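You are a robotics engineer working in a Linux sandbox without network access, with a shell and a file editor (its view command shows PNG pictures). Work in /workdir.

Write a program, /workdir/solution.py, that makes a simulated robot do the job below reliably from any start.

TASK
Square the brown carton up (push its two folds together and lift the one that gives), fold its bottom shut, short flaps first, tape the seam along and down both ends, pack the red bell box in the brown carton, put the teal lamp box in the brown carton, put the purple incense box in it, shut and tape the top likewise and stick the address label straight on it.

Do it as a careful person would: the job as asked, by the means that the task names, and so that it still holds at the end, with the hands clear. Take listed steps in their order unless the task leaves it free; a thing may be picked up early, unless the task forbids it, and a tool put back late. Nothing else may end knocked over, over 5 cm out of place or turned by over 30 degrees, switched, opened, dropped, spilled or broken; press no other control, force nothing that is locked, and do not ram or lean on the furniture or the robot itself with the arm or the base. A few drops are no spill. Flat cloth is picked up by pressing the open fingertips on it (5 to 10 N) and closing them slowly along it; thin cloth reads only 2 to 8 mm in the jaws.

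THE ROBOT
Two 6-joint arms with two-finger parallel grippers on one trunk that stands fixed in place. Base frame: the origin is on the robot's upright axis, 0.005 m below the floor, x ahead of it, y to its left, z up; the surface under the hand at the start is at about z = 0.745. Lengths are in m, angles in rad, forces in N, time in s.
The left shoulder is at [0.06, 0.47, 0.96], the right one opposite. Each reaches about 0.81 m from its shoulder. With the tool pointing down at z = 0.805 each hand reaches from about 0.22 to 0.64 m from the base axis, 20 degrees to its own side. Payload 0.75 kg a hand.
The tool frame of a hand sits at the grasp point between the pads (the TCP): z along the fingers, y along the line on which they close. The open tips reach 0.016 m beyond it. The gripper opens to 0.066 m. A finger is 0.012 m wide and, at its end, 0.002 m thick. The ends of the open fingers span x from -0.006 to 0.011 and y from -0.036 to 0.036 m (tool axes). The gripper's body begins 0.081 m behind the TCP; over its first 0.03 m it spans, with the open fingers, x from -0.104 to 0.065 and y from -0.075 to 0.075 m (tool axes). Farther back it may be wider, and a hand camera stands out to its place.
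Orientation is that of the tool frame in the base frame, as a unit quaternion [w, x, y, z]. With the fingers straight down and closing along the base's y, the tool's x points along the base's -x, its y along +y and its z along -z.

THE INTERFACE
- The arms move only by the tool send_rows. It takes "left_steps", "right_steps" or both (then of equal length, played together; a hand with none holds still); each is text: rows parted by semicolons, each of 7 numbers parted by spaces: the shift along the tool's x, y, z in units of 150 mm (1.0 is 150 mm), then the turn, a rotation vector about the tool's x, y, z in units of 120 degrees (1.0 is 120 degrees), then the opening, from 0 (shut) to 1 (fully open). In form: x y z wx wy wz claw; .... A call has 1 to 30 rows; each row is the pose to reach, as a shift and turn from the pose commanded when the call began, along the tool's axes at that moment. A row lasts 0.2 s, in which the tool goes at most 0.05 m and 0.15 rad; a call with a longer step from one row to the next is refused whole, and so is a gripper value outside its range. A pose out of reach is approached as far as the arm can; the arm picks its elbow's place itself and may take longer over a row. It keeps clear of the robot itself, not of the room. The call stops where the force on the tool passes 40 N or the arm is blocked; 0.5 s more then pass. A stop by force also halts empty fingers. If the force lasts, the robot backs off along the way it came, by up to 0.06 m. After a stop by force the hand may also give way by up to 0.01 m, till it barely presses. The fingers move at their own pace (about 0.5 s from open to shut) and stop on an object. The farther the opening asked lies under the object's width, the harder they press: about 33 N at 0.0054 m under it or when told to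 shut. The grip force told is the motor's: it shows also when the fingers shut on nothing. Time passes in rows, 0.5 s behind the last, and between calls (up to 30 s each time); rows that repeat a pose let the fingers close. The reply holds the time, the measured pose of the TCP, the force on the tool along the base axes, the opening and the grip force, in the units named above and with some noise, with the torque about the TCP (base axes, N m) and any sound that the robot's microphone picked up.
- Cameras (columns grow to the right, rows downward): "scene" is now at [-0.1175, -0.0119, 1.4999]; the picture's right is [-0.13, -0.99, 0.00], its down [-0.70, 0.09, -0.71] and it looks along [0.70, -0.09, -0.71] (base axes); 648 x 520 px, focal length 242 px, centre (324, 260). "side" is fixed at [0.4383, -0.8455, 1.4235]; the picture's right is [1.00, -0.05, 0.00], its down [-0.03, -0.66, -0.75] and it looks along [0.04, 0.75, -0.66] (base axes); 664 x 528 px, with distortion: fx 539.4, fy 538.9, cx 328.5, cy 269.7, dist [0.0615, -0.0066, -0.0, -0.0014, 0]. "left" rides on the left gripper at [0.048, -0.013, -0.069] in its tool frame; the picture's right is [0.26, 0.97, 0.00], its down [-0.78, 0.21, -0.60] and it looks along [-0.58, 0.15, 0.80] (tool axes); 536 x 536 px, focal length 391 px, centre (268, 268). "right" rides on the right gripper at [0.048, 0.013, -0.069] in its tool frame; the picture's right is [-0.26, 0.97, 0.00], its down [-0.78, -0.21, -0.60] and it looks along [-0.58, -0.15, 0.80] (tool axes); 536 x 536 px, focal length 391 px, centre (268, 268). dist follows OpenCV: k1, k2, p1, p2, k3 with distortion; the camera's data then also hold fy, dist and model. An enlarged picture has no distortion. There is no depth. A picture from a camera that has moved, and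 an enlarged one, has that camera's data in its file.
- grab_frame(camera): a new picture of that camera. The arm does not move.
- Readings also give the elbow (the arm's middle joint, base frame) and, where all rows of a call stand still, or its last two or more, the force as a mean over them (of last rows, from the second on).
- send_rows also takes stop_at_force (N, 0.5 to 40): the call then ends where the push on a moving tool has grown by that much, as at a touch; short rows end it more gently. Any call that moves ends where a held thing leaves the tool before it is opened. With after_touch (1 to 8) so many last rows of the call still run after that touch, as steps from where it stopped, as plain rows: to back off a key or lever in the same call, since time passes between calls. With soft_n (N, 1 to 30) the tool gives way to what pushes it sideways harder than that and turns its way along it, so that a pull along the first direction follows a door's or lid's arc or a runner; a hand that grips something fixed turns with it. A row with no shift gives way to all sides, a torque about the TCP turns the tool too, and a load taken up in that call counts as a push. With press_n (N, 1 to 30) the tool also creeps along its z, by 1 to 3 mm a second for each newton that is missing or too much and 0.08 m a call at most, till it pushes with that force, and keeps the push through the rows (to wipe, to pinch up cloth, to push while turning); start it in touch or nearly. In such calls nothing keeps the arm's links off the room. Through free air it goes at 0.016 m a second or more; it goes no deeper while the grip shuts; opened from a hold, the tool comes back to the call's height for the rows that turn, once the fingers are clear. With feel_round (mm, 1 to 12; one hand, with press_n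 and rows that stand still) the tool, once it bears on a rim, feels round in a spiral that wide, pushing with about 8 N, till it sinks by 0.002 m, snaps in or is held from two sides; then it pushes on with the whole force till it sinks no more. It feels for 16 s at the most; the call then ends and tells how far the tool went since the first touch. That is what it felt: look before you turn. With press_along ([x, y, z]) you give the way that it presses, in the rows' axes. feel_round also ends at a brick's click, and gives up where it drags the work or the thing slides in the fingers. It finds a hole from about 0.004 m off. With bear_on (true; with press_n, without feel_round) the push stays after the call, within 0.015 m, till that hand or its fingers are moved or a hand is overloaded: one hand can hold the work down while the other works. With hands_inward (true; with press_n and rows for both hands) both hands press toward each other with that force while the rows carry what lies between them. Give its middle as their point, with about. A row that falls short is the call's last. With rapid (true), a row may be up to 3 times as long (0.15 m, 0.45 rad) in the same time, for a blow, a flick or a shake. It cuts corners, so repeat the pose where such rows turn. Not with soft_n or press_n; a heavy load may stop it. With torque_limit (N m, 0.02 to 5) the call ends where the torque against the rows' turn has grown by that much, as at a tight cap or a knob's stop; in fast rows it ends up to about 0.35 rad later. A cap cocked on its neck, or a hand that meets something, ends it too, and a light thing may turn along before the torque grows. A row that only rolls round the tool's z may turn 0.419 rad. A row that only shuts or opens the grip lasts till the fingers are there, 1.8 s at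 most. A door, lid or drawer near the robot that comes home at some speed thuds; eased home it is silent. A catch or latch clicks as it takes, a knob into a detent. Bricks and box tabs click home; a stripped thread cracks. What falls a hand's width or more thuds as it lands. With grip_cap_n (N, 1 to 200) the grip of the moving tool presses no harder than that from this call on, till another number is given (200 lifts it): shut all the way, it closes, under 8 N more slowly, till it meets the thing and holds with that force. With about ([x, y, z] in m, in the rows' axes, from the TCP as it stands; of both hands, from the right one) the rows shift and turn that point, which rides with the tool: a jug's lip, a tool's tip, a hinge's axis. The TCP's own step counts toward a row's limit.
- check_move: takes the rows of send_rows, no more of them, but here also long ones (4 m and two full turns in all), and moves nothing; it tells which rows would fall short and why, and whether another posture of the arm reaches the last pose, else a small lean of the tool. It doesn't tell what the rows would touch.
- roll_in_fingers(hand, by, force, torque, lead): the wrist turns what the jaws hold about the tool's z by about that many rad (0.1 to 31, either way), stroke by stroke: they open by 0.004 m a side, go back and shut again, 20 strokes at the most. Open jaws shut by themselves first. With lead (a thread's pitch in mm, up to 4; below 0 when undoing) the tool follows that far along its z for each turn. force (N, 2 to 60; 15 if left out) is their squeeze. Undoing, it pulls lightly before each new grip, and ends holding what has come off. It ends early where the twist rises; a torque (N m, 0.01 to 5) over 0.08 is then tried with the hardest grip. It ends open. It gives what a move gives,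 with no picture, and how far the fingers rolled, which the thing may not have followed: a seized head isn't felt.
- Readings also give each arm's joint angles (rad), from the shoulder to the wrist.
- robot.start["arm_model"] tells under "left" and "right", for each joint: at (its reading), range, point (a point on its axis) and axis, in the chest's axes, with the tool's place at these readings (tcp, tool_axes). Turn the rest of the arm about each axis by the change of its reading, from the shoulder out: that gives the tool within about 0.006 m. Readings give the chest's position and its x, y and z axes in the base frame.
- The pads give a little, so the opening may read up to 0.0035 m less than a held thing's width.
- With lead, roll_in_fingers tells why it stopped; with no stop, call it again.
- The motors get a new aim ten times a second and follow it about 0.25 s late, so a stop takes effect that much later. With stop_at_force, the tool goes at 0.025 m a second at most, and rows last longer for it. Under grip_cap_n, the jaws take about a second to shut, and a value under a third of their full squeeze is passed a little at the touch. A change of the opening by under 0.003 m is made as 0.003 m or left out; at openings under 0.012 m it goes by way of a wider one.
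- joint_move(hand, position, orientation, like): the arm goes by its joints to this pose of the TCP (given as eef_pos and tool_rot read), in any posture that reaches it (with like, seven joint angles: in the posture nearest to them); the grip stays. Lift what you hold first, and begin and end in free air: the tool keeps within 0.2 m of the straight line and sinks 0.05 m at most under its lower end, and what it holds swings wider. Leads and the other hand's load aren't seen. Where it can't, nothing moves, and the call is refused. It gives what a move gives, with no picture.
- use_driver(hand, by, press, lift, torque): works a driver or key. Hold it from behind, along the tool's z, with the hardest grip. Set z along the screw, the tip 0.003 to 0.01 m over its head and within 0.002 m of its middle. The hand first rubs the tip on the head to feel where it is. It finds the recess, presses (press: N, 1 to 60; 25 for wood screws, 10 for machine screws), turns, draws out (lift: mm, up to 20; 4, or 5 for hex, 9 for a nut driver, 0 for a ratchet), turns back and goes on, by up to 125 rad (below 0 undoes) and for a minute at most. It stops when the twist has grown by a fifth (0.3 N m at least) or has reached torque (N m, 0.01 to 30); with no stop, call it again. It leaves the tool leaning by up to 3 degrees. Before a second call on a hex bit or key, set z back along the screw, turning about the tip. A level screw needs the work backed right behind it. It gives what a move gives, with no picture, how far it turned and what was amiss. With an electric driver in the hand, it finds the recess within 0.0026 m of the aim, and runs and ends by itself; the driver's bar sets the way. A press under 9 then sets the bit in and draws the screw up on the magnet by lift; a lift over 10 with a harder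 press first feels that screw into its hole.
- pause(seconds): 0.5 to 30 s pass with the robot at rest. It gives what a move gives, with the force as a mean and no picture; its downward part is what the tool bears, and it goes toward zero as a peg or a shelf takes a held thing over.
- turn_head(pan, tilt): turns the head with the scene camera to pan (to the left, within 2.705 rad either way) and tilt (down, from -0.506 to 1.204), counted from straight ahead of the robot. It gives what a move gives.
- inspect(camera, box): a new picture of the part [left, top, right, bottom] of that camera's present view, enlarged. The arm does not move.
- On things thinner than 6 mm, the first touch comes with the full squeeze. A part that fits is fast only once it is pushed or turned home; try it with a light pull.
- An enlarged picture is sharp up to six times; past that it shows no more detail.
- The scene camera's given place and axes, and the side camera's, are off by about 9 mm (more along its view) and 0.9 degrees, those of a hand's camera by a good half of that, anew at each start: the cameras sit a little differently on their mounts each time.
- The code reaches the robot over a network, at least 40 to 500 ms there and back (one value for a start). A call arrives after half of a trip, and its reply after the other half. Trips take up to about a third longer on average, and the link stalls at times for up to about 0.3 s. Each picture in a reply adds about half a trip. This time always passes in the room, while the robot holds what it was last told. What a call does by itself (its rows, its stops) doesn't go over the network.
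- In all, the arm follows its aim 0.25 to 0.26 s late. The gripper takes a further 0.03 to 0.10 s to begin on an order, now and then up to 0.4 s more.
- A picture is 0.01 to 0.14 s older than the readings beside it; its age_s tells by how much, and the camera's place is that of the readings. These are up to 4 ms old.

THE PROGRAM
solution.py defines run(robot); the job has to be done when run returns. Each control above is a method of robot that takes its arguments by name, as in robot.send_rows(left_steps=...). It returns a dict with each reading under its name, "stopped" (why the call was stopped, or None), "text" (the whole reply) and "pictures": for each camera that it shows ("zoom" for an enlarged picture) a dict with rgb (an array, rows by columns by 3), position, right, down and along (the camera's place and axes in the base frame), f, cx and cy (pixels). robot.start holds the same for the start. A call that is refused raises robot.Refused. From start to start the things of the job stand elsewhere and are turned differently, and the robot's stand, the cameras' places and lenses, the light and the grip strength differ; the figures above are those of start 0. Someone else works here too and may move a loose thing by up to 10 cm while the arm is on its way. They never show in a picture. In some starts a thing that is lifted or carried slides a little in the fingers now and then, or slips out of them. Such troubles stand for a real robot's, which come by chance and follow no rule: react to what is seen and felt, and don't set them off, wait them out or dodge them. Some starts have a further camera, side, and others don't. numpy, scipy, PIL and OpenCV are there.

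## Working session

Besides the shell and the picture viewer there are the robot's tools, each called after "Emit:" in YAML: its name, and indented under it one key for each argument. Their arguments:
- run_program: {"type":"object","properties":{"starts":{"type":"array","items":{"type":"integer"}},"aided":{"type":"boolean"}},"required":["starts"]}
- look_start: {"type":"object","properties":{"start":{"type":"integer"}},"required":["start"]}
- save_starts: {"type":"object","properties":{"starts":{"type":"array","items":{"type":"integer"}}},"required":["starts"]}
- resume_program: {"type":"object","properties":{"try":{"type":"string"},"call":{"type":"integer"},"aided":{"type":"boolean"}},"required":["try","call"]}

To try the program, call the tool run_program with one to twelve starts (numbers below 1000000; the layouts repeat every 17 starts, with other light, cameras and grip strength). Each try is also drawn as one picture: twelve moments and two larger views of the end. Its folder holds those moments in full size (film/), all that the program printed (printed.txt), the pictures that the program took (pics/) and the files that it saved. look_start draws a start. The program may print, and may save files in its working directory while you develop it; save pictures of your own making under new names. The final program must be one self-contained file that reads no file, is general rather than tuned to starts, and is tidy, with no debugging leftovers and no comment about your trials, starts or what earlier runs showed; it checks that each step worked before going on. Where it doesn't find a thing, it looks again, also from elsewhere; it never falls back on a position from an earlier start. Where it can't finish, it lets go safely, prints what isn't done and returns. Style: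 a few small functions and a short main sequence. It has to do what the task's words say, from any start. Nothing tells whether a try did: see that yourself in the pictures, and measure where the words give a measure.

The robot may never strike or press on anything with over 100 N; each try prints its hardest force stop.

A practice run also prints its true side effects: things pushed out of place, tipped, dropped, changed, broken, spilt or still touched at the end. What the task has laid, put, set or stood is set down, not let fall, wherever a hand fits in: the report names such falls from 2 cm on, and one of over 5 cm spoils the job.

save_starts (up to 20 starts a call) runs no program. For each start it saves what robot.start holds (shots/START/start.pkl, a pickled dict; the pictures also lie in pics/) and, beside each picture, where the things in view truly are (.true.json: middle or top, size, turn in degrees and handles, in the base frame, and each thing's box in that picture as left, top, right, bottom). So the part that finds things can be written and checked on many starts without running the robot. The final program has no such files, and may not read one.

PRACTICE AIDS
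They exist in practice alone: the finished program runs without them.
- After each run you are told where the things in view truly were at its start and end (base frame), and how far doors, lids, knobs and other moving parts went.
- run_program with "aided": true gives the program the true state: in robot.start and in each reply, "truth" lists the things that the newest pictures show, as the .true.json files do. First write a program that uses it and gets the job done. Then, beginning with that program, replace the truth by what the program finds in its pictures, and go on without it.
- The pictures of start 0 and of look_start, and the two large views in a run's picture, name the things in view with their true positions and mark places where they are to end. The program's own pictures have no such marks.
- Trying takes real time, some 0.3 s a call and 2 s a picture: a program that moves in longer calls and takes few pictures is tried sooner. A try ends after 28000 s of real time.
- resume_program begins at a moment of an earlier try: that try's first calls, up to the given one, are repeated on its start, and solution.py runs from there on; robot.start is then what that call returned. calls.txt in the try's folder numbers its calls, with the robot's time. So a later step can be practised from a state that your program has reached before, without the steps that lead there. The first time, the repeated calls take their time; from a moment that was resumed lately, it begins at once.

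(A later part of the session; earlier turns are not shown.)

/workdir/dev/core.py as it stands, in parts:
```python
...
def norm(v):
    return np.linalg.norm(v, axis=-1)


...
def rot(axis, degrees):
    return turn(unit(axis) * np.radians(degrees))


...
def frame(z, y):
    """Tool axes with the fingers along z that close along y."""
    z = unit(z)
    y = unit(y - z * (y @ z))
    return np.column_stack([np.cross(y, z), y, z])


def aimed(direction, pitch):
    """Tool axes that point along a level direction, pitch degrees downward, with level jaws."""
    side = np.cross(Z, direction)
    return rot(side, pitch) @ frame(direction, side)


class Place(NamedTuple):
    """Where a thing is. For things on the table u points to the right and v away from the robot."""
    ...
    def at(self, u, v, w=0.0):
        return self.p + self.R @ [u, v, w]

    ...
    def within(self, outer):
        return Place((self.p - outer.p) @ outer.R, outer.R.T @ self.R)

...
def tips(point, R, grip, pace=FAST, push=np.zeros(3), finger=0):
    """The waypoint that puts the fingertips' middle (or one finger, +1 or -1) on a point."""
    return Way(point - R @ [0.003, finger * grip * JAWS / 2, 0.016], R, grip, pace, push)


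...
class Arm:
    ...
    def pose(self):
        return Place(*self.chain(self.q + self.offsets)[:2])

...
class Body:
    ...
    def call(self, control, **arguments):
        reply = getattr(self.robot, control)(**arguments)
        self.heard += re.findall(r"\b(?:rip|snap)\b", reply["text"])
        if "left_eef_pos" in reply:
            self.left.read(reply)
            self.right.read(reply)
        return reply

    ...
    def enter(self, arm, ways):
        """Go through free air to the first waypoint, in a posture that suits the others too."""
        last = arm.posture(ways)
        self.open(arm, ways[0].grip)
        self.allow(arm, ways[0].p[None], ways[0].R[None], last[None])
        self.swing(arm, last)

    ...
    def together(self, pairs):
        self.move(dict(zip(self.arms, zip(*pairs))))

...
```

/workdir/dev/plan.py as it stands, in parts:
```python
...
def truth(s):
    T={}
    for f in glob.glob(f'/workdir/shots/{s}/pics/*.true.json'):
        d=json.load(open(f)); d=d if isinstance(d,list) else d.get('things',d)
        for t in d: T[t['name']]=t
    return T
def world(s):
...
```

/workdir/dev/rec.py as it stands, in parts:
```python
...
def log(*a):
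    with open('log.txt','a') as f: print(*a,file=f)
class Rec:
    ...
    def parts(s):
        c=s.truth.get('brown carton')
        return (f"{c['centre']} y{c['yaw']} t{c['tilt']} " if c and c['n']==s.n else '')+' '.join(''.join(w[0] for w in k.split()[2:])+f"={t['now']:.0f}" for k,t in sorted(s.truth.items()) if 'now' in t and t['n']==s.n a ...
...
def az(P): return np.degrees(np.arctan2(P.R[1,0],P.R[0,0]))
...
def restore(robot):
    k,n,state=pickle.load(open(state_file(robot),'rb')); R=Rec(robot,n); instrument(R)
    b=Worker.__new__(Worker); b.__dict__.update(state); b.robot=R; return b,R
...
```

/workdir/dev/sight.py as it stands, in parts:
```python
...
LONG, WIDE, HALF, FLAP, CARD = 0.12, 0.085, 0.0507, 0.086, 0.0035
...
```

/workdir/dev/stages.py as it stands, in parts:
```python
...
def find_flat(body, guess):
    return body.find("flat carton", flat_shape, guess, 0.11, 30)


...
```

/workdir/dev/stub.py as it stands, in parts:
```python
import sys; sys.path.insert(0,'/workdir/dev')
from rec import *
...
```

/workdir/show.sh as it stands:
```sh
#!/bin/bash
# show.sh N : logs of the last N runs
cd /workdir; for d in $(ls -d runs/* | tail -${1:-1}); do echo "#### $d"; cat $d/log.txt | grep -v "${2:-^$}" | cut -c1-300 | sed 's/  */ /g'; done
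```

```bash
cd /workdir; sed -n '/^9[4-9] /p;/^10[0-9] /p' runs/085_start9/trace.txt; echo; sed -n '/^9[4-9] /p;/^1[0-3][0-9] /p' runs/085_start2/trace.txt; ls runs/085_start9/film; sed -n 1,110p dev/sight.py
```

```text
94 230 hover:109 | l F[-4  5  4] w66 | r F[2 1 5] w0 [0.419, -0.1, 0.74] y-97.0 t0 lw=2
96 237 follow:112 | l F[-2 11  4] w66 | r F[ -2 -11  -9] w0 [0.421, -0.095, 0.745] y-98.0 t3 lw=2
97 242 follow:112 | l F[2 3 6] w66 | r F[ 0 -6 -9] w0 [0.418, -0.14, 0.741] y-98.0 t1 lw=32
98 248 follow:112 | l F[ 8  4 -4] w66 | r F[-14 -18  10] w0 [0.418, -0.159, 0.74] y-98.0 t0 lw=69
99 251 follow:112 | l F[ 1 -1  0] w66 | r F[6 4 7] w0 [0.419, -0.16, 0.74] y-98.0 t0 lw=76
100 252 follow:112 | l F[ 2  0 -4] w66 | r F[7 3 8] w0 [0.419, -0.16, 0.74] y-98.0 t0 lw=76
101 252 follow:112 | l F[ 1  0 -2] w66 | r F[ 1  1 -1] w0 [0.42, -0.159, 0.74] y-98.0 t0 lw=75

95 222 follow:112 | l F[0 7 5] w66 | r F[ 12 -14  -6] w0 [0.493, -0.12, 0.752] y-86.0 t3 lw=2
96 228 follow:112 | l F[6 4 0] w66 | r F[ -1 -13  -5] w0 [0.5, -0.151, 0.774] y-87.0 t13 lw=2
97 234 follow:112 | l F[-10  17   2] w66 | r F[-12   0   3] w0 [0.494, -0.124, 0.747] y-86.0 t0 lw=2
98 236 follow:112 | l F[-11  18   2] w66 | r F[-13   2   3] w0 [0.494, -0.124, 0.747] y-86.0 t0 lw=2
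99 238 hover:109 | l F[-1  0 -7] w66 | r F[-12   1   2] w0 [0.494, -0.124, 0.747] y-86.0 t0 lw=2
100 238 hover:109 | l F[ 5 -7 -7] w66 | r F[-13   2   2] w0 [0.494, -0.124, 0.747] y-86.0 t0 lw=2
101 240 hover:109 | l F[ 5 -7 -5] w66 | r F[ 1  1 -6] w0 [0.494, -0.124, 0.747] y-86.0 t0 lw=2
102 240 hover:109 | l F[ 5 -7 -7] w66 | r F[ 3  1 -8] w0 [0.494, -0.124, 0.747] y-86.0 t0 lw=2
104 247 follow:112 | l F[6 0 7] w66 | r F[  7 -18  -7] w0 [0.496, -0.116, 0.752] y-87.0 t3 lw=2
105 253 follow:112 | l F[ 8  3 -3] w66 | r F[ -1 -13  -4] w0 [0.501, -0.146, 0.774] y-88.0 t13 lw=2
106 260 follow:112 | l F[-11  18   4] w66 | r F[-10   4  10] w0 [0.494, -0.122, 0.751] y-86.0 t2 lw=2
107 261 follow:112 | l F[-12  18   3] w66 | r F[-12   4  10] w0 [0.494, -0.137, 0.751] y-86.0 t2 lw=2
108 263 hover:109 | l F[-1  2 -7] w66 | r F[-11   3   9] w0 [0.494, -0.137, 0.751] y-86.0 t2 lw=2
109 264 hover:109 | l F[-2  3 -7] w66 | r F[-11   3   9] w0 [0.494, -0.137, 0.751] y-86.0 t2 lw=2
110 265 hover:109 | l F[ 2 -2 -7] w66 | r F[-2  1 -7] w0 [0.495, -0.14, 0.747] y-86.0 t0 lw=2
111 265 hover:109 | l F[ 2 -2 -6] w66 | r F[ 2  1 -7] w0 [0.495, -0.14, 0.747] y-86.0 t0 lw=2
113 270 hover:109 | l F[-13  20   1] w66 | r F[ 3  1 -8] w0 [0.495, -0.14, 0.747] y-86.0 t0 lw=2
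114 271 hover:109 | l F[-13  20   0] w66 | r F[ 2  1 -8] w0 [0.495, -0.14, 0.747] y-86.0 t0 lw=2
115 272 hover:109 | l F[-13  21   2] w66 | r F[-14   1   1] w0 [0.495, -0.14, 0.747] y-86.0 t0 lw=2
116 272 hover:109 | l F[-13  20   1] w66 | r F[-8  1  3] w0 [0.495, -0.14, 0.747] y-86.0 t0 lw=2
118 279 follow:112 | l F[2 5 5] w66 | r F[ 13 -17  -6] w0 [0.498, -0.131, 0.752] y-87.0 t2 lw=2
119 286 follow:112 | l F[11 -5 -5] w66 | r F[-3 -7 -6] w0 [0.501, -0.171, 0.747] y-88.0 t0 lw=34
120 292 follow:112 | l F[ 4  2 -5] w66 | r F[-13 -16   5] w0 [0.505, -0.191, 0.747] y-88.0 t0 lw=68
121 296 follow:112 | l F[ 2 -1 -2] w66 | r F[5 1 3] w0 [0.513, -0.197, 0.747] y-88.0 t0 lw=84
122 297 follow:112 | l F[ 1 -3 -3] w66 | r F[4 2 4] w0 [0.513, -0.197, 0.747] y-88.0 t0 lw=84
123 298 follow:112 | l F[ 2 -5 -3] w66 | r F[8 2 1] w0 [0.513, -0.196, 0.747] y-88.0 t0 lw=83
00_0s.png
01_17s.png
02_34s.png
03_54s.png
04_66s.png
05_93s.png
06_110s.png
07_135s.png
08_161s.png
09_192s.png
10_223s.png
11_253s.png
from core import *

# ---------------------------------------------------------------- shapes of the things, as lists of blocks

# The carton: half its inner length and width, half a wall's height, a flap's length, the card.
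LONG, WIDE, HALF, FLAP, CARD = 0.12, 0.085, 0.0507, 0.086, 0.0035
END, SIDE = LONG + CARD / 2, WIDE + CARD / 2
OPEN, SHUT, FOLDED = (0,) * 4, (90,) * 4, (90, None, 90, None)
BOARD = 0.012
# In the gun's axes (from the middle of its handle: toward the roller, toward the roll, up as it lies).
ROLL, ROLLER, ROLLER_RADIUS = np.array([0.131, 0.0255, 0]), np.array([0.234, -0.033, 0]), 0.0125


class Item(NamedTuple):
    """A box to pack: its size and hue, its place along the carton and the hand's lean there."""
    name: str
    size: tuple
    hue: float
    slot: float
    lean: float


ITEMS = [Item("red bell box", (0.05, 0.05, 0.075), 355, -0.056, 24), Item("teal lamp box", (0.052, 0.052, 0.06), 180, 0.004, 24),
         Item("purple incense box", (0.13, 0.042, 0.036), 285, -0.032, -15)]


def standing(place, length, width, height):
    return place.block((-length / 2, -width / 2, 0), (length / 2, width / 2, height))


def ring(place, radius):
    return [place.turned(Z, angle).block((-0.004, radius, 0), (0.004, radius, 0)) for angle in range(0, 360, 20)]


def carton_shape(top, angle=90, upper=OPEN, lower=OPEN):
    """top is the middle of the opening, angle that of the near left corner. Flaps count near, right, far, left."""
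    blocks, slant = [], WIDE * rot(Z, angle) @ X
    for k, (middle, heading) in enumerate([(-slant, 0), (LONG * X, angle), (slant, 180), (-LONG * X, 180 + angle)]):
        wall = top.shifted(*middle[:2], -HALF, heading).shifted(0, -CARD / 2)
        half, hinge = (WIDE, HALF - 0.004) if k % 2 else (LONG, HALF)
        blocks.append(wall.block((-half, -CARD / 2, -hinge), (half, CARD / 2, hinge)))
        for end, fold in ((1, upper[k]), (-1, lower[k])):
            if fold is not None:
                flap = wall.shifted(0, 0, end * hinge).turned(X, end * (90 - fold))
                blocks.append(flap.block((0.003 - half, 0, -CARD / 2), (half - 0.003, FLAP, CARD / 2)))
    return blocks


def mouth(mat, angle):
    """The near opening of the carton that lies on its side. mat is the table under the lowest wall's middle."""
    rise = WIDE * rot(Y, -angle) @ X
    return mat.shifted(rise[0], -HALF, CARD + rise[2]).turned(X, 90)


def lying_shape(mat, angle, lower=OPEN):
    return carton_shape(mouth(mat, angle), angle, OPEN, lower)


def flat_shape(mat):
    return lying_shape(mat, 2)


def item_shape(item, place, height):
    """An item that stands on the side which makes it most nearly this high."""
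    height, *others = sorted(item.size, key=lambda side: abs(side - height))
    return [standing(place, max(others), min(others), height)]


def board_shape(board):
    return [standing(board, 0.2, 0.32, BOARD), *label_shape(board.shifted(0, -0.096, 0.087))]


def label_shape(label):
    return [standing(label, 0.076, 0.114, 0), standing(label.shifted(0, 0.026, -0.075), 0.118, 0.116, 0.074)]


def gun_shape(gun):
    face = gun.shifted(*ROLL + 0.024 * Z)
    return [gun.block((-0.058, -0.01, -0.015), (0.058, 0.01, 0.015)), *ring(face, 0.0542), *ring(face, 0.0382),
            *ring(gun.shifted(*ROLLER + 0.027 * Z), ROLLER_RADIUS)]


# ---------------------------------------------------------------- sight

class View(NamedTuple):
    """A picture with its camera: place (axes right, down, along), focal length and centre."""
    place: Place
    f: float
    centre: np.ndarray
    rgb: np.ndarray
    heed: np.ndarray = np.float32(1)

    def pixels(self, points):
        seen = (points - self.place.p) @ self.place.R
        return self.centre + self.f * seen[..., :2] / np.maximum(seen[..., 2:], 0.01)

    def scale(self, point):
        """Pixels to a metre at a point."""
        return self.f / max((point - self.place.p) @ self.place.R[:, 2], 0.05)

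    def slopes(self, blur):
        """The colours' change from pixel to pixel, across and down, as a share of the brightness there."""
        soft = cv2.GaussianBlur(self.rgb.astype(np.float32), (0, 0), blur)
        light = cv2.GaussianBlur(soft.sum(axis=2), (0, 0), 20)[..., None] + 40
        return [self.heed * slope / light for slope in np.gradient(soft, axis=(1, 0))]

    def only(self, hue):
        """This view without fine light print, in which only the edges of what has this hue count."""
        plain = cv2.morphologyEx(self.rgb, cv2.MORPH_OPEN, np.ones((7, 7)))
        hsv = cv2.cvtColor(cv2.blur(plain, (3, 3)).astype(np.float32), cv2.COLOR_RGB2HSV)
```

View /workdir/runs/085_start9/film.png

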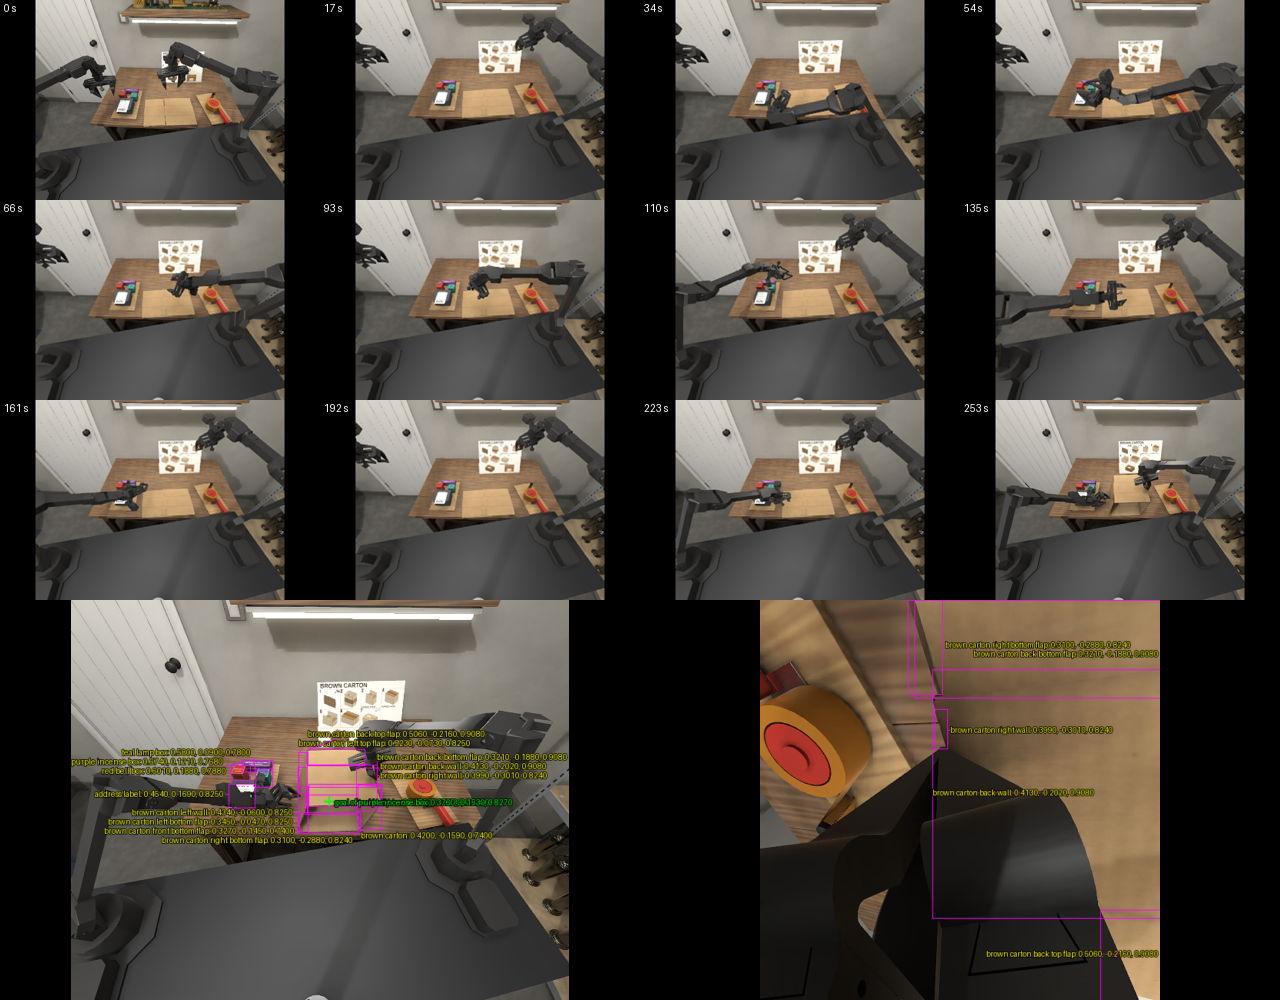

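```bash
cd /workdir
sed -n '/^12[0-9] /p' runs/085_start0/trace.txt
cat > solution.py <<'E'
import sys; sys.path.insert(0,'/workdir/dev')
from rec import *
def run(robot):
    b,R=restore(robot)
    def ways(mat,tilt,twist,force,lift,gap=0,up=0,pitch=90):
        L=rot(mat.v,-16)@rot(mat.u,tilt)@frame(-Z,-mat.u)@rot(Z,twist)
        low=mat.at(-LONG-0.006,-0.02)
        return (tips(low+(0.002+up)*Z,L,1,0.004,max(0,force-5)*mat.u-6*Z*(up==0),finger=1),
                tips(low+(0.413+gap)*mat.u+(0.004+lift+up)*Z,aimed(-mat.u,pitch),0.7,0.004,-force*mat.u))
    def rep(tag):
        b.call('inspect',camera='scene',box=[200,150,450,350])
        l=(b.left.pose.at(0.003,JAWS/2,0.016)-b.mat.p)@b.mat.R; r=(b.right.pose.at(0.003,0,0.016)-b.mat.p)@b.mat.R
        lw=R.truth['brown carton left wall']['now']
        log(tag,'L',(l*1000).round(1),'R',(r*1000).round(1),'d',round(1000*norm(l-r),1),'F',(b.left.force@b.mat.R).round(),(b.right.force@b.mat.R).round(),'lw',lw,'tilt',R.truth['brown carton']['tilt'])
        return lw
    for tilt,twist in [(0,0),(15,12)]:
        mat=b.mat
        for arm,w in zip(b.arms,ways(mat,tilt,twist,0,0,0.02,0.04)): b.enter(arm,[w])
        b.together([ways(mat,tilt,twist,0,0,0.02),ways(mat,tilt,twist,0,0),ways(mat,tilt,twist,5,0)]); rep(f'{tilt} {twist} 5')
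        for f,lift in [(10,.008),(13,.016),(17,.02),(21,.022),(25,.024),(29,.026)]:
            b.together([ways(mat,tilt,twist,f,lift)])
            if rep(f'  {f}')>4: break
        b.together([ways(mat,tilt,twist,8,.01),ways(mat,tilt,twist,5,0),ways(mat,tilt,twist,0,0,0.015),ways(mat,tilt,twist,0,0,0.02,0.04)]); rep('  off')
        b.mat,=find_flat(b,b.mat)
E
```

```text
120 299 follow:112 | l F[3 6 6] w66 | r F[ 13 -16  -7] w0 [0.418, -0.138, 0.751] y-83.0 t2 lw=2
121 306 follow:112 | l F[11 -8 -5] w66 | r F[ 0 -6 -7] w0 [0.426, -0.182, 0.747] y-83.0 t0 lw=32
122 307 follow:112 | l F[12 -8 -4] w66 | r F[ 5 -6 -6] w0 [0.426, -0.183, 0.747] y-83.0 t0 lw=34
123 313 follow:112 | l F[ 7  2 -3] w66 | r F[-10 -15   5] w0 [0.431, -0.206, 0.747] y-83.0 t0 lw=69
124 319 follow:112 | l F[-15  24  15] w65 | r F[ -2 -11  13] w0 [0.442, -0.287, 0.757] y-79.0 t5 lw=135
125 328 push_open:120 | l F[-16  24  15] w65 | r F[ -1 -10  13] w0 [0.442, -0.287, 0.757] y-79.0 t5 lw=135
126 334 push_open:121 | l F[-5 11 11] w66 | r F[13  6 -1] w0 [0.441, -0.287, 0.747] y-78.0 t0 lw=97
127 337 push_open:121 | l F[-4 12 11] w66 | r F[13  3 -1] w0 [0.441, -0.287, 0.747] y-78.0 t0 lw=92
128 341 push_open:122 | l F[  9 -11  -7] w66 | r F[ 0  1 -7] w0 [0.441, -0.287, 0.747] y-78.0 t0 lw=92
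129 347 push_open:123 | l F[11 -3  6] w66 | r F[ 1  0 -8] w0 [0.441, -0.287, 0.747] y-78.0 t0 
```

Emit:
resume_program:
  try: "085_start0"
  call: 88
  aided: true

```text
start 0: the program ran to its end; ended at 268 s after 38 calls; force stops 1, the hardest at 40 N; side effects: none; picture: runs/086_start0/film.png
truly, at the start (base frame, m): brown carton middle [0.411, -0.132, 0.747], turned -82.0 degrees; red bell box middle [0.431, 0.189, 0.794], turned -82.0 degrees; brown carton inside top [0.367, -0.138, 0.833], turned -82.0 degrees; teal lamp box middle [0.445, 0.09, 0.787], turned -82.0 degrees; purple incense box middle [0.522, 0.151, 0.775], turned -82.0 degrees; address label middle [0.3, 0.12, 0.832], turned -82.0 degrees; label feeder middle [0.325, 0.124, 0.794], turned -82.0 degrees; order board middle [0.394, 0.133, 0.751], turned -82.0 degrees; brown carton back bottom flap middle [0.342, -0.313, 0.756], turned to 0.0 degrees (shut 90.0, open 0.0); brown carton front bottom flap middle [0.318, -0.145, 0.747], turned to 0.0 degrees (shut 90.0, open 0.0); brown carton back wall middle [0.435, -0.3, 0.756], turned to 178.0 degrees (shut 90.0, open 0.0); brown carton left bottom flap middle [0.317, -0.11, 0.753], turned to 0.0 degrees (shut 90.0, open 0.0); brown carton left wall middle [0.406, -0.097, 0.753], turned to 2.0 degrees (shut 90.0, open 0.0); brown carton right bottom flap middle [0.351, -0.348, 0.75], turned to -0.0 degrees (shut 90.0, open 0.0); brown carton right wall middle [0.44, -0.335, 0.75], turned to 2.0 degrees (shut 90.0, open 0.0); brown carton left top flap middle [0.495, -0.085, 0.753], turned to 0.0 degrees (shut 90.0, open 0.0)
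truly, at the end (base frame, m): brown carton middle [0.402, -0.151, 0.747], turned -77.0 degrees; red bell box middle [0.431, 0.189, 0.794], turned -82.0 degrees; brown carton inside top [0.358, -0.161, 0.833], turned -77.0 degrees; teal lamp box middle [0.445, 0.09, 0.787], turned -82.0 degrees; purple incense box middle [0.522, 0.151, 0.775], turned -82.0 degrees; address label middle [0.3, 0.12, 0.832], turned -82.0 degrees; brown carton left wall middle [0.393, -0.117, 0.753], turned to 2.0 degrees (shut 90.0, open 0.0); red tape gun middle [0.454, -0.554, 0.786], turned 8.0 degrees; brown carton left bottom flap middle [0.306, -0.137, 0.753], turned to 0.1 degrees (shut 90.0, open 0.0); tape gun board middle [0.49, -0.55, 0.751], turned -82.0 degrees; brown carton right wall middle [0.449, -0.351, 0.75], turned to 2.0 degrees (shut 90.0, open 0.0); brown carton front bottom flap middle [0.31, -0.172, 0.747], turned to 0.1 degrees (shut 90.0, open 0.0); brown carton right bottom flap middle [0.361, -0.371, 0.75], turned to -0.0 degrees (shut 90.0, open 0.0); brown carton left top flap middle [0.481, -0.096, 0.753], turned to 0.1 degrees (shut 90.0, open 0.0); brown carton back wall middle [0.44, -0.316, 0.756], turned to 178.0 degrees (shut 90.0, open 0.0); brown carton right top flap middle [0.536, -0.33, 0.75], turned to -0.0 degrees (shut 90.0, open 0.0)
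truly, parts that move: brown carton back bottom flap turns from 90 (shut) to 0 (open) degrees: 0 at the start, 0 to 0.4 on the way, 0.4 at the end; brown carton front bottom flap turns from 90 (shut) to 0 (open) degrees: 0 at the start, 0 to 0.2 on the way, 0.1 at the end; brown carton back wall turns from 90 (shut) to 0 (open) degrees: 178 at the start, 174.7 to 178 on the way, 178 at the end; brown carton left bottom flap turns from 90 (shut) to 0 (open) degrees: 0 at the start, 0 to 0.1 on the way, 0.1 at the end; brown carton left wall turns from 90 (shut) to 0 (open) degrees: 2 at the start, 2 to 5.3 on the way, 2 at the end; brown carton right bottom flap turns from 90 (shut) to 0 (open) degrees: -0 at the start, -0 to -0 on the way, -0 at the end; brown carton right wall turns from 90 (shut) to 0 (open) degrees: 2 at the start, 2 to 5.3 on the way, 2 at the end; brown carton left top flap turns from 90 (shut) to 0 (open) degrees: 0 at the start, 0 to 0.1 on the way, 0.1 at the end
```

```bash
cd /workdir; ./show.sh 1
```

```text
#### runs/086_start0
0 0 5 L [-131.2 -22.4 -0.1] R [286.4 -20. 3.5] d 417.6 F [-5. -1. 17.] [4. 3. 4.] lw 2.0 tilt 0
 10 L [-131.2 -22.4 -0.1] R [285.4 -21.4 11.3] d 416.7 F [-19. -6. 19.] [ 9. 3. -8.] lw 2.0 tilt 1
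 13 L [-131.1 -22.5 -0.1] R [284.8 -20.6 21.4] d 416.4 F [-28. -10. 15.] [10. 4. -7.] lw 2.0 tilt 2
 17 L [-131.1 -22.5 -0.1] R [284.3 -20.1 25. ] d 416.2 F [-17. -1. 16.] [16. -1. -8.] lw 2.0 tilt 3
[103] : stopped in row 1 (left hand): the force on the tool passed its limit at 40 N (the readings are from after the stop); the commanded pose is now the measured one
 21 L [-120.3 -30.8 0.3] R [264.5 -20.2 28. ] d 386.0 F [-18. -6. 7.] [ 1. 2. -7.] lw 2.0 tilt 0
 25 L [-114. -38.3 0.3] R [259.7 -20.7 29.2] d 375.3 F [-16. -7. 4.] [ 2. -1. -8.] lw 2.0 tilt 0
 29 L [-109.1 -39.9 1.2] R [255.4 -20.4 31.4] d 366.3 F [7. 4. 2.] [ 0. 3. -7.] lw 2.0 tilt 0
 off L [-125.4 -21.5 44.1] R [308. -20.5 45.3] d 433.4 F [ 5. 2. -7.] [-0. 1. -7.] lw 2.0 tilt 0
[113] flat carton [0.77] moved[25 -8] 5 err[0 0] 0 0 lw=2
15 12 5 L [-131.1 -21.5 1.2] R [284.5 -16.4 9.8] d 415.8 F [-15. -4. 20.] [ 3. 6. -3.] lw 2.0 tilt 0
 10 L [-131. -21.5 1.2] R [284.1 -19. 13.5] d 415.3 F [-13. -4. 20.] [ 9. 11. -8.] lw 2.0 tilt 0
 13 L [-131. -21.5 1.1] R [283.5 -20.9 20.3] d 415.0 F [-10. -2. 22.] [10. -2. -8.] lw 5.3 tilt 0
 off L [-125.2 -21.6 42.8] R [307.6 -20. 44.9] d 432.8 F [-1. -0. -8.] [-1. -1. -9.] lw 2.0 tilt 0
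[126] flat carton [0.79] moved[-8 -3] -0 err[0 0] 0 0 lw=2
```

```bash
cd /workdir; cat dev/layouts.py dev/diag.py dev/dry.py; cat /tmp/w/m1.py
```

```text
import glob,json,numpy as np
def truth(s):
    T={}
    for f in glob.glob(f'/workdir/shots/{s}/pics/*.true.json'):
        d=json.load(open(f)); d=d if isinstance(d,list) else d.get('things',d)
        for t in d: T[t['name']]=t
    return T
import pickle
from core import *
def world(s):
    T=truth(s); o=T.get('red bell box') or T['teal lamp box']; R=rot(Z,o['yaw'])
    c=np.array(o['centre'])-R@[-0.05 if 'red' in o['name'] else 0.05,0.044,o['size'][2]/2+0.012]; B=Place(c,R)
    cu=(T['brown carton']['centre']-c)@B.u
    from dbg import Dev
    b=Dev(type('R',(),dict(start=pickle.load(open(f'/workdir/shots/{s}/start.pkl','rb')))))
    b.B=B; b.T=T; g=cu+0.42
    b.blocks.update(table=B.block((-.3,-.18,-.5),(1,.6,0)),board=B.block((-.1,-.16,0),(.1,.16,.012)),feeder=B.block((-.06,-.155,0),(.06,-.011,.087)),
              items=B.block((-.076,.018,0),(.076,.15,.087)),gun=B.block((g-.07,-.2,0),(g+.07,.13,.07)),sheet=B.block((.1,.36,0),(.65,.5,.35)))
    return b
import sys,time,traceback,collections; sys.path.insert(0,'/workdir/dev')
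from dbg import *
from layouts import *
REC={}
def allow(s,arm,p,R,q):
    f=[x for x in traceback.extract_stack(limit=8) if 'stages' in x.filename][-1]; tag=f'{f.name}:{f.lineno}{arm.name[0]}'
    r=norm(p-HAND*R[...,2]-arm.shoulder); m=q-arm.offsets; j=np.minimum(m-LOWEST,HIGHEST-m).min(0)
    d={'far':FARTHEST-r.max(),'near':r.min()-NEAREST,f'q{j.argmin()}':0.1*j.min()-0.003,'jerk':0.1*(0.9-np.abs(np.diff(q,axis=0,prepend=q[:1])).max())}
    bl=arm.balls(q)
    for n,b in s.blocks.items(): d[n]=clearance(*bl,[b]).min()
    o=s.other(arm); c,rr=o.balls(o.target[None])
    d['arm']=(norm(bl[0][:,:,None]-c[0])-bl[1][:,None]-rr).min()
    for k,v in d.items():
        if v<0.03: REC[tag+' '+k]=min(REC.get(tag+' '+k,1),v)
def diag(b,job,cands,top=4):
    Dev.allow=allow; out=[]
    for tag,c in cands:
        REC.clear(); b.rehearse(job,c); r=sorted((round(1000*v),k) for k,v in REC.items()) or [(30,'')]; out.append((r[0][0],tag,r))
    out.sort(reverse=True); print('  ',job.__name__,'feasible',sum(o[0]>0 for o in out))
    for o in out[:top]: print('     ',o[1],'; '.join(f'{k} {v}' for v,k in o[2][:4] if v<max(8,o[0]+1)))
def spots(B,h,yaws=(10,20,30,40,50),dus=(0,.03,.06,.09),dvs=(-0.03,0,.03,.06)):
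    for yaw in yaws:
        c,sn=np.cos(np.radians(yaw)),np.sin(np.radians(yaw))
        for du in dus:
            for dv in dvs: yield (yaw,du,dv),B.shifted(0.11+.125*c+.09*abs(sn)+du,-0.18+.125*abs(sn)+.09*c+dv,h,yaw)
"""Kinematic dry run of solution.py: python3 dev/dry.py [start]"""
import sys,os,shutil,runpy,time; sys.path.insert(0,'/workdir/dev')
import dbg
from dbg import *
os.makedirs('/tmp/dry',exist_ok=True); os.chdir('/tmp/dry'); open('log.txt','w').close()
T=[0]
def call(s,control,**k):
    s.n+=1; T[0]+=0.9+0.2*max([v.count(';')+1 for n,v in k.items() if n.endswith('_steps')]+[0])+k.get('seconds',0)
    for a in (s.left,s.right): a.q=a.target-a.offsets; a.told=Place(*a.chain(a.q)[:2])
    return dict(stopped=None,text='')
Dev.call,Dev.save=call,lambda s:0
class R: start=pickle.load(open(f'/workdir/shots/{sys.argv[1] if sys.argv[1:] else 0}/start.pkl','rb'))
t=time.time()
try: runpy.run_path('/workdir/solution.py')['run'](R); print('dry ok',round(T[0]),'s sim',round(time.time()-t,1),'s cpu')
finally: os.system('grep -E "tight|CANNOT" log.txt')
import sys; sys.path.insert(0,'/workdir/dev')
from plan import *
for s in eval(sys.argv[1]):
    b=world(s); print(s,end='')
    b.mat=b.mat.shifted(.13,0); b.angle=78; b.park(b.left)
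    def bottom(d,spot): stand_at(d, spot.shifted(0.02, 0.005)); shear(d, spot); seal(d)
    def packing(d,c): d.top=c.shifted(ASIDE,0); d.spot=c; d.lower=SHUT; d.park(d.right); pack(d); seal(d)
    diag(b,bottom,list(spots(b,2*HALF+FLAP))); diag(b,packing,[c for c in spots(b,2*HALF+CARD/2) if has_room(b,c.shifted(ASIDE,0))])
```

```bash
cd /workdir; cat dev/plan.py; cat > /tmp/w/l1.py <<'E'
import sys; sys.path.insert(0,'/workdir/dev')
from plan import *
from layouts import truth
for s in range(17):
    b=world(s); T=truth(s); m=b.mat
    out=[s,m.p[:2].round(2),round(az(m)),'rel',(m.within(b.board).p[:2]*1000).round(),round(az(m.within(b.board)))]
    L=m.at(-.121,-.02); Rr=m.at(.291,-.02)
    out+=['Lreach',round(1000*norm(L[:2]-[.06,.47])),'Lboard',round(1000*((L-b.board.p)@b.board.u-.1))]
    g=T.get('tape gun board')
    if g:
        G=Place(np.array(g['centre']),rot(Z,g['yaw'])); out+=['Rboard',round(1000*((G.p-Rr)@G.u-g['size'][0]/2)),round(az(G.within(m))),g['size'][:2],'v',round(1000*(G.p-Rr)@G.v)]
    print(*out)
E
OMP_NUM_THREADS=1 python3 /tmp/w/l1.py
```

```text
"""Offline rehearsal on the 17 layouts (practice only)."""
import sys,time,traceback,json,glob; sys.path.insert(0,'/workdir/dev')
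from rec import *
def truth(s):
    T={}
    for f in glob.glob(f'/workdir/shots/{s}/pics/*.true.json'):
        d=json.load(open(f)); d=d if isinstance(d,list) else d.get('things',d)
        for t in d: T[t['name']]=t
    return T
def world(s):
    T=truth(s); o=T.get('red bell box') or T['teal lamp box']; R=rot(Z,o['yaw'])
    B=Place(np.array(o['centre'])-R@[-0.05 if 'red' in o['name'] else 0.05,0.044,o['size'][2]/2+0.012],R)
    b=Worker.__new__(Worker); Body.__init__(b,type('R',(),dict(start=pickle.load(open(f'/workdir/shots/{s}/start.pkl','rb'))))); b.robot=None
    c=T['brown carton']; b.mat=Place(np.r_[c['centre'][:2],B.p[2]],rot(Z,c['yaw'])); b.board=B; b.lower=OPEN; g=T.get('red tape gun')
    b.gun=Place(np.ravel(g['handles']),rot(Z,g['yaw'])) if g else B.shifted(b.mat.within(B).p[0]+.445,-.12,.041,90)
    b.blocks.update(table=B.block((-0.5, -0.2, -0.5), (1, 0.6, -0.011)), board=board_shape(B)[0],feeder=B.block((-0.06, -0.155, 0), (0.06, -0.011, 0.087)),gun=gun_block(b.gun),beyond=B.block((0.1, 0.36, 0), (0.7, 0.6, 0.35)))
    for it,c in zip(ITEMS,[(-.05,.044),(.05,.044),(0,.129)]): b.blocks[it],=item_shape(it,B.shifted(*c,BOARD),it.size[2])
    b.seen=bool(g); return b
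REC={}
def allow(s,arm,p,R,q):
    tag=where()+arm.name[0]
    r=norm(p-HAND*R[...,2]-arm.shoulder); m=q-arm.offsets; j=np.minimum(m-LOWEST,HIGHEST-m).min(0)
    d={'far':FARTHEST-r.max(),'near':r.min()-NEAREST,f'q{j.argmin()}':0.1*j.min()-0.003,'jerk':0.1*(0.9-np.abs(np.diff(q,axis=0,prepend=q[:1])).max())}
    bl=arm.balls(q)
    for n,b in s.blocks.items(): d[n if type(n) is str else n.name[:4]]=clearance(bl[0][:,4:],bl[1][4:],[b]).min()
    o=s.other(arm); c,rr=o.balls(o.target[None])
    d['arm']=(norm(bl[0][:,4:,None]-c[0])-bl[1][4:,None]-rr).min()
    for k,v in d.items():
        if v<0.03: s.rec={**s.rec,tag+' '+k:min(s.rec.get(tag+' '+k,1),v)}
    s.room=min(s.room,min(d.values()))
def choose(self,step,options):
    best,widest=None,-9
    for o in options:
        room=self.rehearse(step,o)
        if room>widest: best,widest=o,room
        if widest>.012: break
    return best
def where():
    f=sys._getframe()
    while f and not('stages' in f.f_code.co_filename and f.f_code.co_name[0]!='<' and f.f_code.co_name not in('draw_tape','approach','pick','hover')): f=f.f_back
    return f'{f.f_code.co_name}:{f.f_lineno}' if f else ''

def diag(b,job,cands,top=1,name=None):
    t=time.time(); rooms=[]
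    for c in cands:
        rooms.append(b.rehearse(job,c))
        if rooms[-1]>.012: break
    t=time.time()-t; old=Body.allow,Body.choose; Body.allow,Body.choose=allow,choose; out=[]; b.rec={}
    for c in [cands[i] for i in np.argsort(rooms)[::-1][:top]] if max(rooms)>-.003 else cands[:40]:
        P=c[0] if type(c) is tuple and isinstance(c[0],Place) else c
        tag=f'{P.within(b.board).p[:2].round(3)} az{az(P):.0f} {c[1:] if P is not c else ""}' if isinstance(P,Place) else str(c)
        ds=[]; b.rehearse(lambda d,c:(ds.append(d),job(d,c)),c); r=sorted((round(1000*v),k) for k,v in ds[0].rec.items()) or [(30,'')]; out.append((r[0][0],tag,r))
    out.sort(reverse=True); Body.allow,Body.choose=old
    for o in out[:top]: print('  ',name or job.__name__,f'{sum(r>0 for r in rooms)}/{len(rooms)} {t:.0f}s',o[1],'; '.join(f'{k} {v}' for v,k in o[2][:3] if v<max(6,o[0]+1)))
0 [ 0.41 -0.13] -82 rel [265. -20.] 0 Lreach 578 Lboard 44
1 [ 0.42 -0.1 ] -95 rel [286. -38.] -1 Lreach 565 Lboard 64
2 [ 0.49 -0.13] -85 rel [276. -21.] -4 Lreach 625 Lboard 54
3 [ 0.44 -0.08] -83 rel [267. -21.] 11 Lreach 557 Lboard 52
4 [ 0.42 -0.13] -80 rel [287. -36.] 7 Lreach 584 Lboard 70
5 [ 0.41 -0.08] -79 rel [247. -13.] 7 Lreach 528 Lboard 29
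6 [ 0.44 -0.1 ] -94 rel [242. -41.] 3 Lreach 581 Lboard 22
7 [ 0.4  -0.07] -80 rel [246. -67.] 1 Lreach 519 Lboard 26
8 [ 0.44 -0.14] -86 rel [264. -23.] 0 Lreach 604 Lboard 43
9 [ 0.42 -0.1 ] -97 rel [270. -74.] 5 Lreach 570 Lboard 51
10 [ 0.4  -0.15] -69 rel [278. -54.] 19 Lreach 582 Lboard 70
11 [ 0.42 -0.12] -114 rel [251. -20.] -10 Lreach 612 Lboard 29 Rboard 54 11 [0.17, 0.32] v 107
12 [ 0.38 -0.22] -91 rel [307. -30.] 8 Lreach 644 Lboard 90
13 [ 0.42 -0.18] -91 rel [266.  -3.] -2 Lreach 628 Lboard 45
14 [ 0.45 -0.12] -102 rel [265. -23.] 0 Lreach 613 Lboard 44
15 [ 0.47 -0.16] -88 rel [265. -20.] 0 Lreach 643 Lboard 44
16 [ 0.33 -0.19] -94 rel [271. -58.] 1 Lreach 598 Lboard 51
```

```bash
cd /workdir; sed -n 110,332p dev/sight.py; cat dev/ed.py
```

```text
        hsv = cv2.cvtColor(cv2.blur(plain, (3, 3)).astype(np.float32), cv2.COLOR_RGB2HSV)
        mask = (np.abs((hsv[..., 0] - hue + 180) % 360 - 180) < (14 if hue > 340 else 40)) & (hsv[..., 1] > 0.35)
        mask = cv2.medianBlur((mask & (hsv[..., 2] > 20)).astype(np.float32), 5)
        return self._replace(rgb=plain, heed=cv2.dilate(mask, np.ones((9, 9)))[..., None])


def outline(view, blocks, hiders):
    """Points on the blocks' edges that the camera sees, with the edges' normals in the picture and their blocks."""
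    spots = []
    for k, (_, _, half) in enumerate(blocks):
        for along, corner in itertools.product(range(3), [(0, 1, 1), (0, 1, -1), (0, -1, 1), (0, -1, -1)]):
            count = int(half[along] / 0.003)
            spots += [(k, along, *np.roll(np.r_[(2 * n + 1) / count - 1, corner[1:]], along) * half) for n in range(count)]
    spots = np.unique(spots, axis=0)
    owners, along, spots = spots[:, 0].astype(int), spots[:, 1].astype(int), spots[:, 2:]
    points = on_blocks(blocks, owners, spots)
    middles, axes, halves = map(np.array, zip(*blocks, *hiders))
    inside = np.einsum("nbi,bij->nbj", points[:, None] - middles, axes)
    toward = np.einsum("ni,bij->nbj", view.place.p - points, axes) + 1e-9
    hull = np.sign(toward) * (halves - 0.0002)
    hidden = np.maximum(((-hull - inside) / toward).max(axis=2), 0) < np.minimum(((hull - inside) / toward).min(axis=2), 1)
    joined = (np.abs(inside) < halves + 0.0002).all(axis=2)[:, :len(blocks)].sum(axis=1) > 1
    pixels = view.pixels(points)
    normals = unit(view.pixels(points + 0.001 * axes[owners, :, along]) - pixels)[:, ::-1] * [1, -1]
    shown = ~hidden.any(axis=1) & ~joined & ((pixels > 3) & (pixels < np.array(view.rgb.shape[1::-1]) - 4)).all(axis=1)
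    return owners[shown], spots[shown], normals[shown]


def on_blocks(blocks, owners, spots):
    middles, axes, _ = map(np.array, zip(*blocks))
    return middles[owners] + np.einsum("nij,nj->ni", axes[owners], spots)


class Edges:
    """The picture's edges next to a shape's outline, looked for about reach metres to both sides."""

    def __init__(self, view, blocks, hiders, reach):
        owners, spots, normals = outline(view, blocks, hiders)
        if len(spots) < 20:
            raise Failed("a thing is hidden from the camera")
        points = on_blocks(blocks, owners, spots)
        steps = np.linspace(-2.5, 2.5, 101)
        self.width = max(reach * view.scale(points.mean(axis=0)), 1.0)
        lines = view.pixels(points)[:, None] + self.width * steps[:, None] * normals[:, None]
        across, down = (cv2.remap(slope, lines.astype(np.float32), None, cv2.INTER_CUBIC)
                        for slope in view.slopes(0.8 + self.width / 10))
        strength = norm(across * normals[:, None, :1] + down * normals[:, None, 1:])
        peaks = (strength > 0.003) & (strength >= np.roll(strength, 1, 1)) & (strength >= np.roll(strength, -1, 1))
        appeal = peaks * np.sqrt(strength) * np.exp(-steps ** 2 / 2) * (np.abs(steps) < 2.4)
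        found = appeal.any(axis=1)
        self.sought, self.owners, self.spots, self.normals = len(spots), owners[found], spots[found], normals[found]
        self.pixels, self.strength = (values[found, appeal[found].argmax(axis=1)] for values in (lines, strength))

    def misfit(self, view, blocks):
        """How far each edge lies from the outline, in widths of the search."""
        off = view.pixels(on_blocks(blocks, self.owners, self.spots)) - self.pixels
        return (off * self.normals).sum(axis=1) / self.width


def search(view, shape, guess, reach, yaw, forms):
    """The place and form, on a grid round a guess, at which a shape's outline meets most edges."""
    scale = view.scale(guess.p)
    across, down = view.slopes(max(1.0, 0.0012 * scale))
    spread = np.ones((1 + 2 * round(0.0015 * scale),) * 2)
    planes = np.array([np.pad(cv2.dilate(np.tanh(norm(across * np.cos(a) + down * np.sin(a)) * scale / 30), spread), 1)
                       for a in np.arange(8) * np.pi / 8])
    steps = np.arange(-reach, reach + 0.002, 0.004)
    shifts = np.array([(u, v, 0) for u in steps for v in steps])
    best = (-1, guess, forms[0])
    for form in forms:
        blocks = shape(guess, *form)
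        owners, spots, normals = outline(view, blocks, [])
        some = slice(None, None, 1 + len(spots) // 250)
        points = (on_blocks(blocks, owners[some], spots[some]) - guess.p) @ guess.R
        angles = np.arctan2(normals[some, 1], normals[some, 0])
        for turned in np.linspace(-yaw, yaw, 3 + 2 * int(2.5 * yaw * norm(points).max())) if len(points) else []:
            pixels = view.pixels(guess.p + (points @ rot(Z, turned).T + shifts[:, None]) @ guess.R.T)
            columns, rows = np.clip(pixels + 1.5, 0, np.array(planes.shape[:0:-1]) - 1).astype(int).T
            scores = planes[np.round((angles - np.radians(turned)) * 8 / np.pi).astype(int)[:, None] % 8, rows, columns].mean(axis=0)
            scores *= 1 if form is forms[0] else 0.93
            if scores.max() > best[0]:
                best = scores.max(), guess.shifted(*shifts[scores.argmax()], turned), form
    return best[1:]


def refine(view, shape, place, form, hiders, free=(0, 1, 5)):
    """Fit a shape's place, in the free ones of its six ways, and its form to the picture's edges."""
    def changed(x):
        return place.nudged(x[:len(free)] @ np.eye(6)[list(free)]), *(form + 100 * x[len(free):])

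    x = np.zeros(len(free) + len(form))
    for reach in (0.006, 0.006, 0.003, 0.0015, 0.001) if len(free) == 6 else (0.003, 0.0015, 0.001):
        edges = Edges(view, shape(*changed(x)), hiders, reach)
        x = least_squares(lambda x: np.r_[edges.misfit(view, shape(*changed(x))), x], x, loss="cauchy", f_scale=0.5).x
    share = (np.abs(edges.misfit(view, shape(*changed(x)))) < 1) @ np.minimum(edges.strength / 0.012, 1) / edges.sought
    return changed(x), share, edges


class Worker(Body):
    """The body with its cameras, and what it knows of how they sit on their mounts."""

    def __init__(self, robot):
        super().__init__(robot)
        self.mounts = {camera: np.zeros(6) for camera in ("scene", "left", "right")}
        self.recover([])
        self.call("turn_head", pan=-0.2, tilt=0.9)
        self.wide = self.take("grab_frame", camera="scene")
        self.lenses = {arm.name: self.take("grab_frame", camera=arm.name).place.within(arm.told) for arm in self.arms}

    def take(self, control, **arguments):
        """A picture with its camera's place as told."""
        picture, = self.call(control, **arguments)["pictures"].values()
        axes = Rotation.from_matrix(np.column_stack([picture["right"], picture["down"], picture["along"]])).as_matrix()
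        return View(Place(np.array(picture["position"]), axes), picture["f"],
                    np.array([picture["cx"], picture["cy"]]) - 0.5, picture["rgb"])

    def lens(self, arm, q):
        """Where a hand's camera truly is at these readings of the joints."""
        return Place(*arm.chain(q + arm.offsets)[:2]) @ self.lenses[arm.name].nudged(self.mounts[arm.name])

    def corrected(self, view):
        return view._replace(place=self.wide.place.nudged(self.mounts["scene"]) @ view.place.within(self.wide.place))

    def zoom(self, blocks, margin):
        """An enlarged picture of some blocks from the head."""
        corners = [middle + axes @ ((half + margin) * signs) for middle, axes, half in blocks
                   for signs in itertools.product((-1, 1), repeat=3)]
        pixels, size = self.wide.pixels(np.array(corners)), np.array(self.wide.rgb.shape[1::-1])
        half = size / 2 * np.clip((np.ptp(pixels, axis=0) / size).max(), 0.15, 1)
        middle = np.clip((pixels.min(axis=0) + pixels.max(axis=0)) / 2, half, size - half)
        return self.corrected(self.take("inspect", camera="scene", box=np.r_[middle - half, middle + half].astype(int).tolist()))

    def peek(self, arm, blocks, _):
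        """A picture from a hand's camera, which goes over the blocks for it if that hand is free."""
        before, free = arm.target, arm.grip > 0 and not arm.push.any()
        for q in self.viewpoints(arm, blocks[0][0], int(free)):
            self.swing(arm, q)
        view = self.take("grab_frame", camera=arm.name)._replace(place=self.lens(arm, arm.q))
        if free:
            self.swing(arm, before)
        return view

    def viewpoints(self, arm, target, count):
        """Joint angles, far apart from each other, at which a hand's camera looks at a point."""
        chance, hand, found = np.random.default_rng(1), BASE.within(self.lenses[arm.name]), []
        for _ in range(500):
            sight = rot(Z, chance.uniform(0, 360)) @ rot(X, chance.uniform(0, 45)) @ -Z
            p, R = Place(target - chance.uniform(0.33, 0.44) * sight, frame(sight, X)).turned(Z, chance.uniform(0, 360)) @ hand
            q = arm.posture([Way(p, R, 1)])[None]
            if arm.room(p[None], R[None], q) > 0.02 and self.gaps(arm, q) > 0.06 and abs(q[0, 4]) > 0.3:
                found.append(q[0])
        chosen, weights = [arm.target], np.array([3, 3, 3, 1, 2, 0.7])
        for _ in range(min(count, len(found))):
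            chosen.append(max(found, key=lambda q: norm(weights * (chosen - q)).min()))
        return sorted(chosen[1:], key=lambda q: q[5])

    def fit(self, view, shape, guess, reach, yaw, forms=((),), free=(0, 1, 5)):
        """A shape's place and form near a guess, the share of its outline that the picture bears out, and the edges."""
        balls = [ball for arm in self.arms for centres, radii in [arm.balls(arm.q[None] + arm.offsets, loaded=False)]
                 for ball in zip(centres[0], radii)]
        hiders = [block for name, block in self.blocks.items() if name in ("platform", "feeder", *ITEMS)]
        hiders += [(centre, np.eye(3), np.full(3, 0.8 * radius)) for centre, radius in balls
                   if (centre - view.place.p) @ view.place.R[:, 2] > 1.5 * radius]
        return refine(view, shape, *search(view, shape, guess, reach, yaw, forms), hiders, free)

    def find(self, name, shape, guess, reach, yaw, forms=((),), hue=None):
        """A thing's place and form. Where it is not near the guess, look farther round, then from the hands."""
        if not self.robot:
            return guess, *forms[0]
        blocks = [block for form in forms for block in shape(guess, *form)]
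        for more, look in enumerate([self.zoom, self.zoom, partial(self.peek, self.right), partial(self.peek, self.left)]):
            reach, yaw = (max(reach, 0.12), max(yaw, 30)) if more else (reach, yaw)
            with suppress(Failed):
                view = look(blocks, 0.7 * reach)
                found, share, _ = self.fit(view.only(hue) if hue else view, shape, guess, reach, yaw, forms)
                if share > 0.45:
                    return found
        raise Failed(f"the {name} is not to be seen")


# ---------------------------------------------------------------- calibration

def sightings(body, arm, mat):
    """The flat carton's edges as a hand's camera sees them from several sides."""
    for q in body.viewpoints(arm, mat.at(WIDE, 0), 9):
        body.swing(arm, q)
        view = body.take("grab_frame", camera=arm.name)
        with suppress(Failed):
            _, share, edges = body.fit(view, flat_shape, mat, 0.06, 9, free=range(6))
            if share > 0.35:
                yield arm, arm.q, view, edges
    body.park(arm)


def calibrate(body, mat):
    """Find the arms' offsets, the cameras' mounts and the carton's place that make all its pictures agree."""
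    overview = body.zoom(flat_shape(mat), 0.02)
    seen = [*sightings(body, body.right, mat), *sightings(body, body.left, mat)]
    body.check(len(seen) >= 14, "the hands' cameras do not see the carton")
    spreads = np.array([[0.01, 0.01, 0.01, 0.05, 0.05, 0.05]] * 2 + [[0.005, 0.005, 0.001] * 2]
                       + [[0.005] * 3 + [0.006] * 3] * 2 + [[0.008] * 3 + [0.012] * 3, [1, 1, 1, 0, 0, 1]])

    def adopt(x):
        body.left.offsets, body.right.offsets, stands, *mounts, change = x.reshape(-1, 6) * spreads
        body.left.stand, body.right.stand = stands.reshape(2, 3)
        body.mounts = dict(zip(("left", "right", "scene"), mounts))
        views = [view._replace(place=body.lens(arm, q)) for arm, q, view, _ in seen]
        return views + [body.corrected(overview)], flat_shape(mat.nudged(change))

    def misfits(x):
        views, blocks = adopt(x)
        return np.concatenate([found.misfit(view, blocks) for found, view in zip(edges, views)])

    x, edges = np.zeros(spreads.size), [found for *_, found in seen + [body.fit(overview, flat_shape, mat, 0.008, 1)]]
    for slack, reach in [(20, None), (3, None), (0.5, 0.002), (0.5, 0.001), (0.5, None)]:
        x = least_squares(lambda x: np.r_[slack * np.arctan(misfits(x) / slack), 2 * x], x, ftol=1e-4).x
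        views, blocks = adopt(x)
        edges = [Edges(view, blocks, [], reach) for view in views] if reach else edges
    body.check(np.median(np.abs(misfits(x))) < 0.6, "the cameras disagree about the carton")
    for arm in body.arms:
        arm.halt()
        body.settle(arm)
    return mat.nudged(x[-6:] * spreads[-1])
class Ed:
    def __init__(s,name): s.path=f'/workdir/dev/{name}.py'; s.s=open(s.path).read()
    def __enter__(s): return s
    def __exit__(s,t,*a):
        if not t: open(s.path,'w').write(s.s)
    def __call__(s,a,b):
        assert a in s.s,a
        s.s=s.s.replace(a,b)
    def span(s,a,b,new):
        i=s.s.index(a); j=s.s.index(b,i+1) if b else len(s.s); s.s=s.s[:i]+new+s.s[j:]
```

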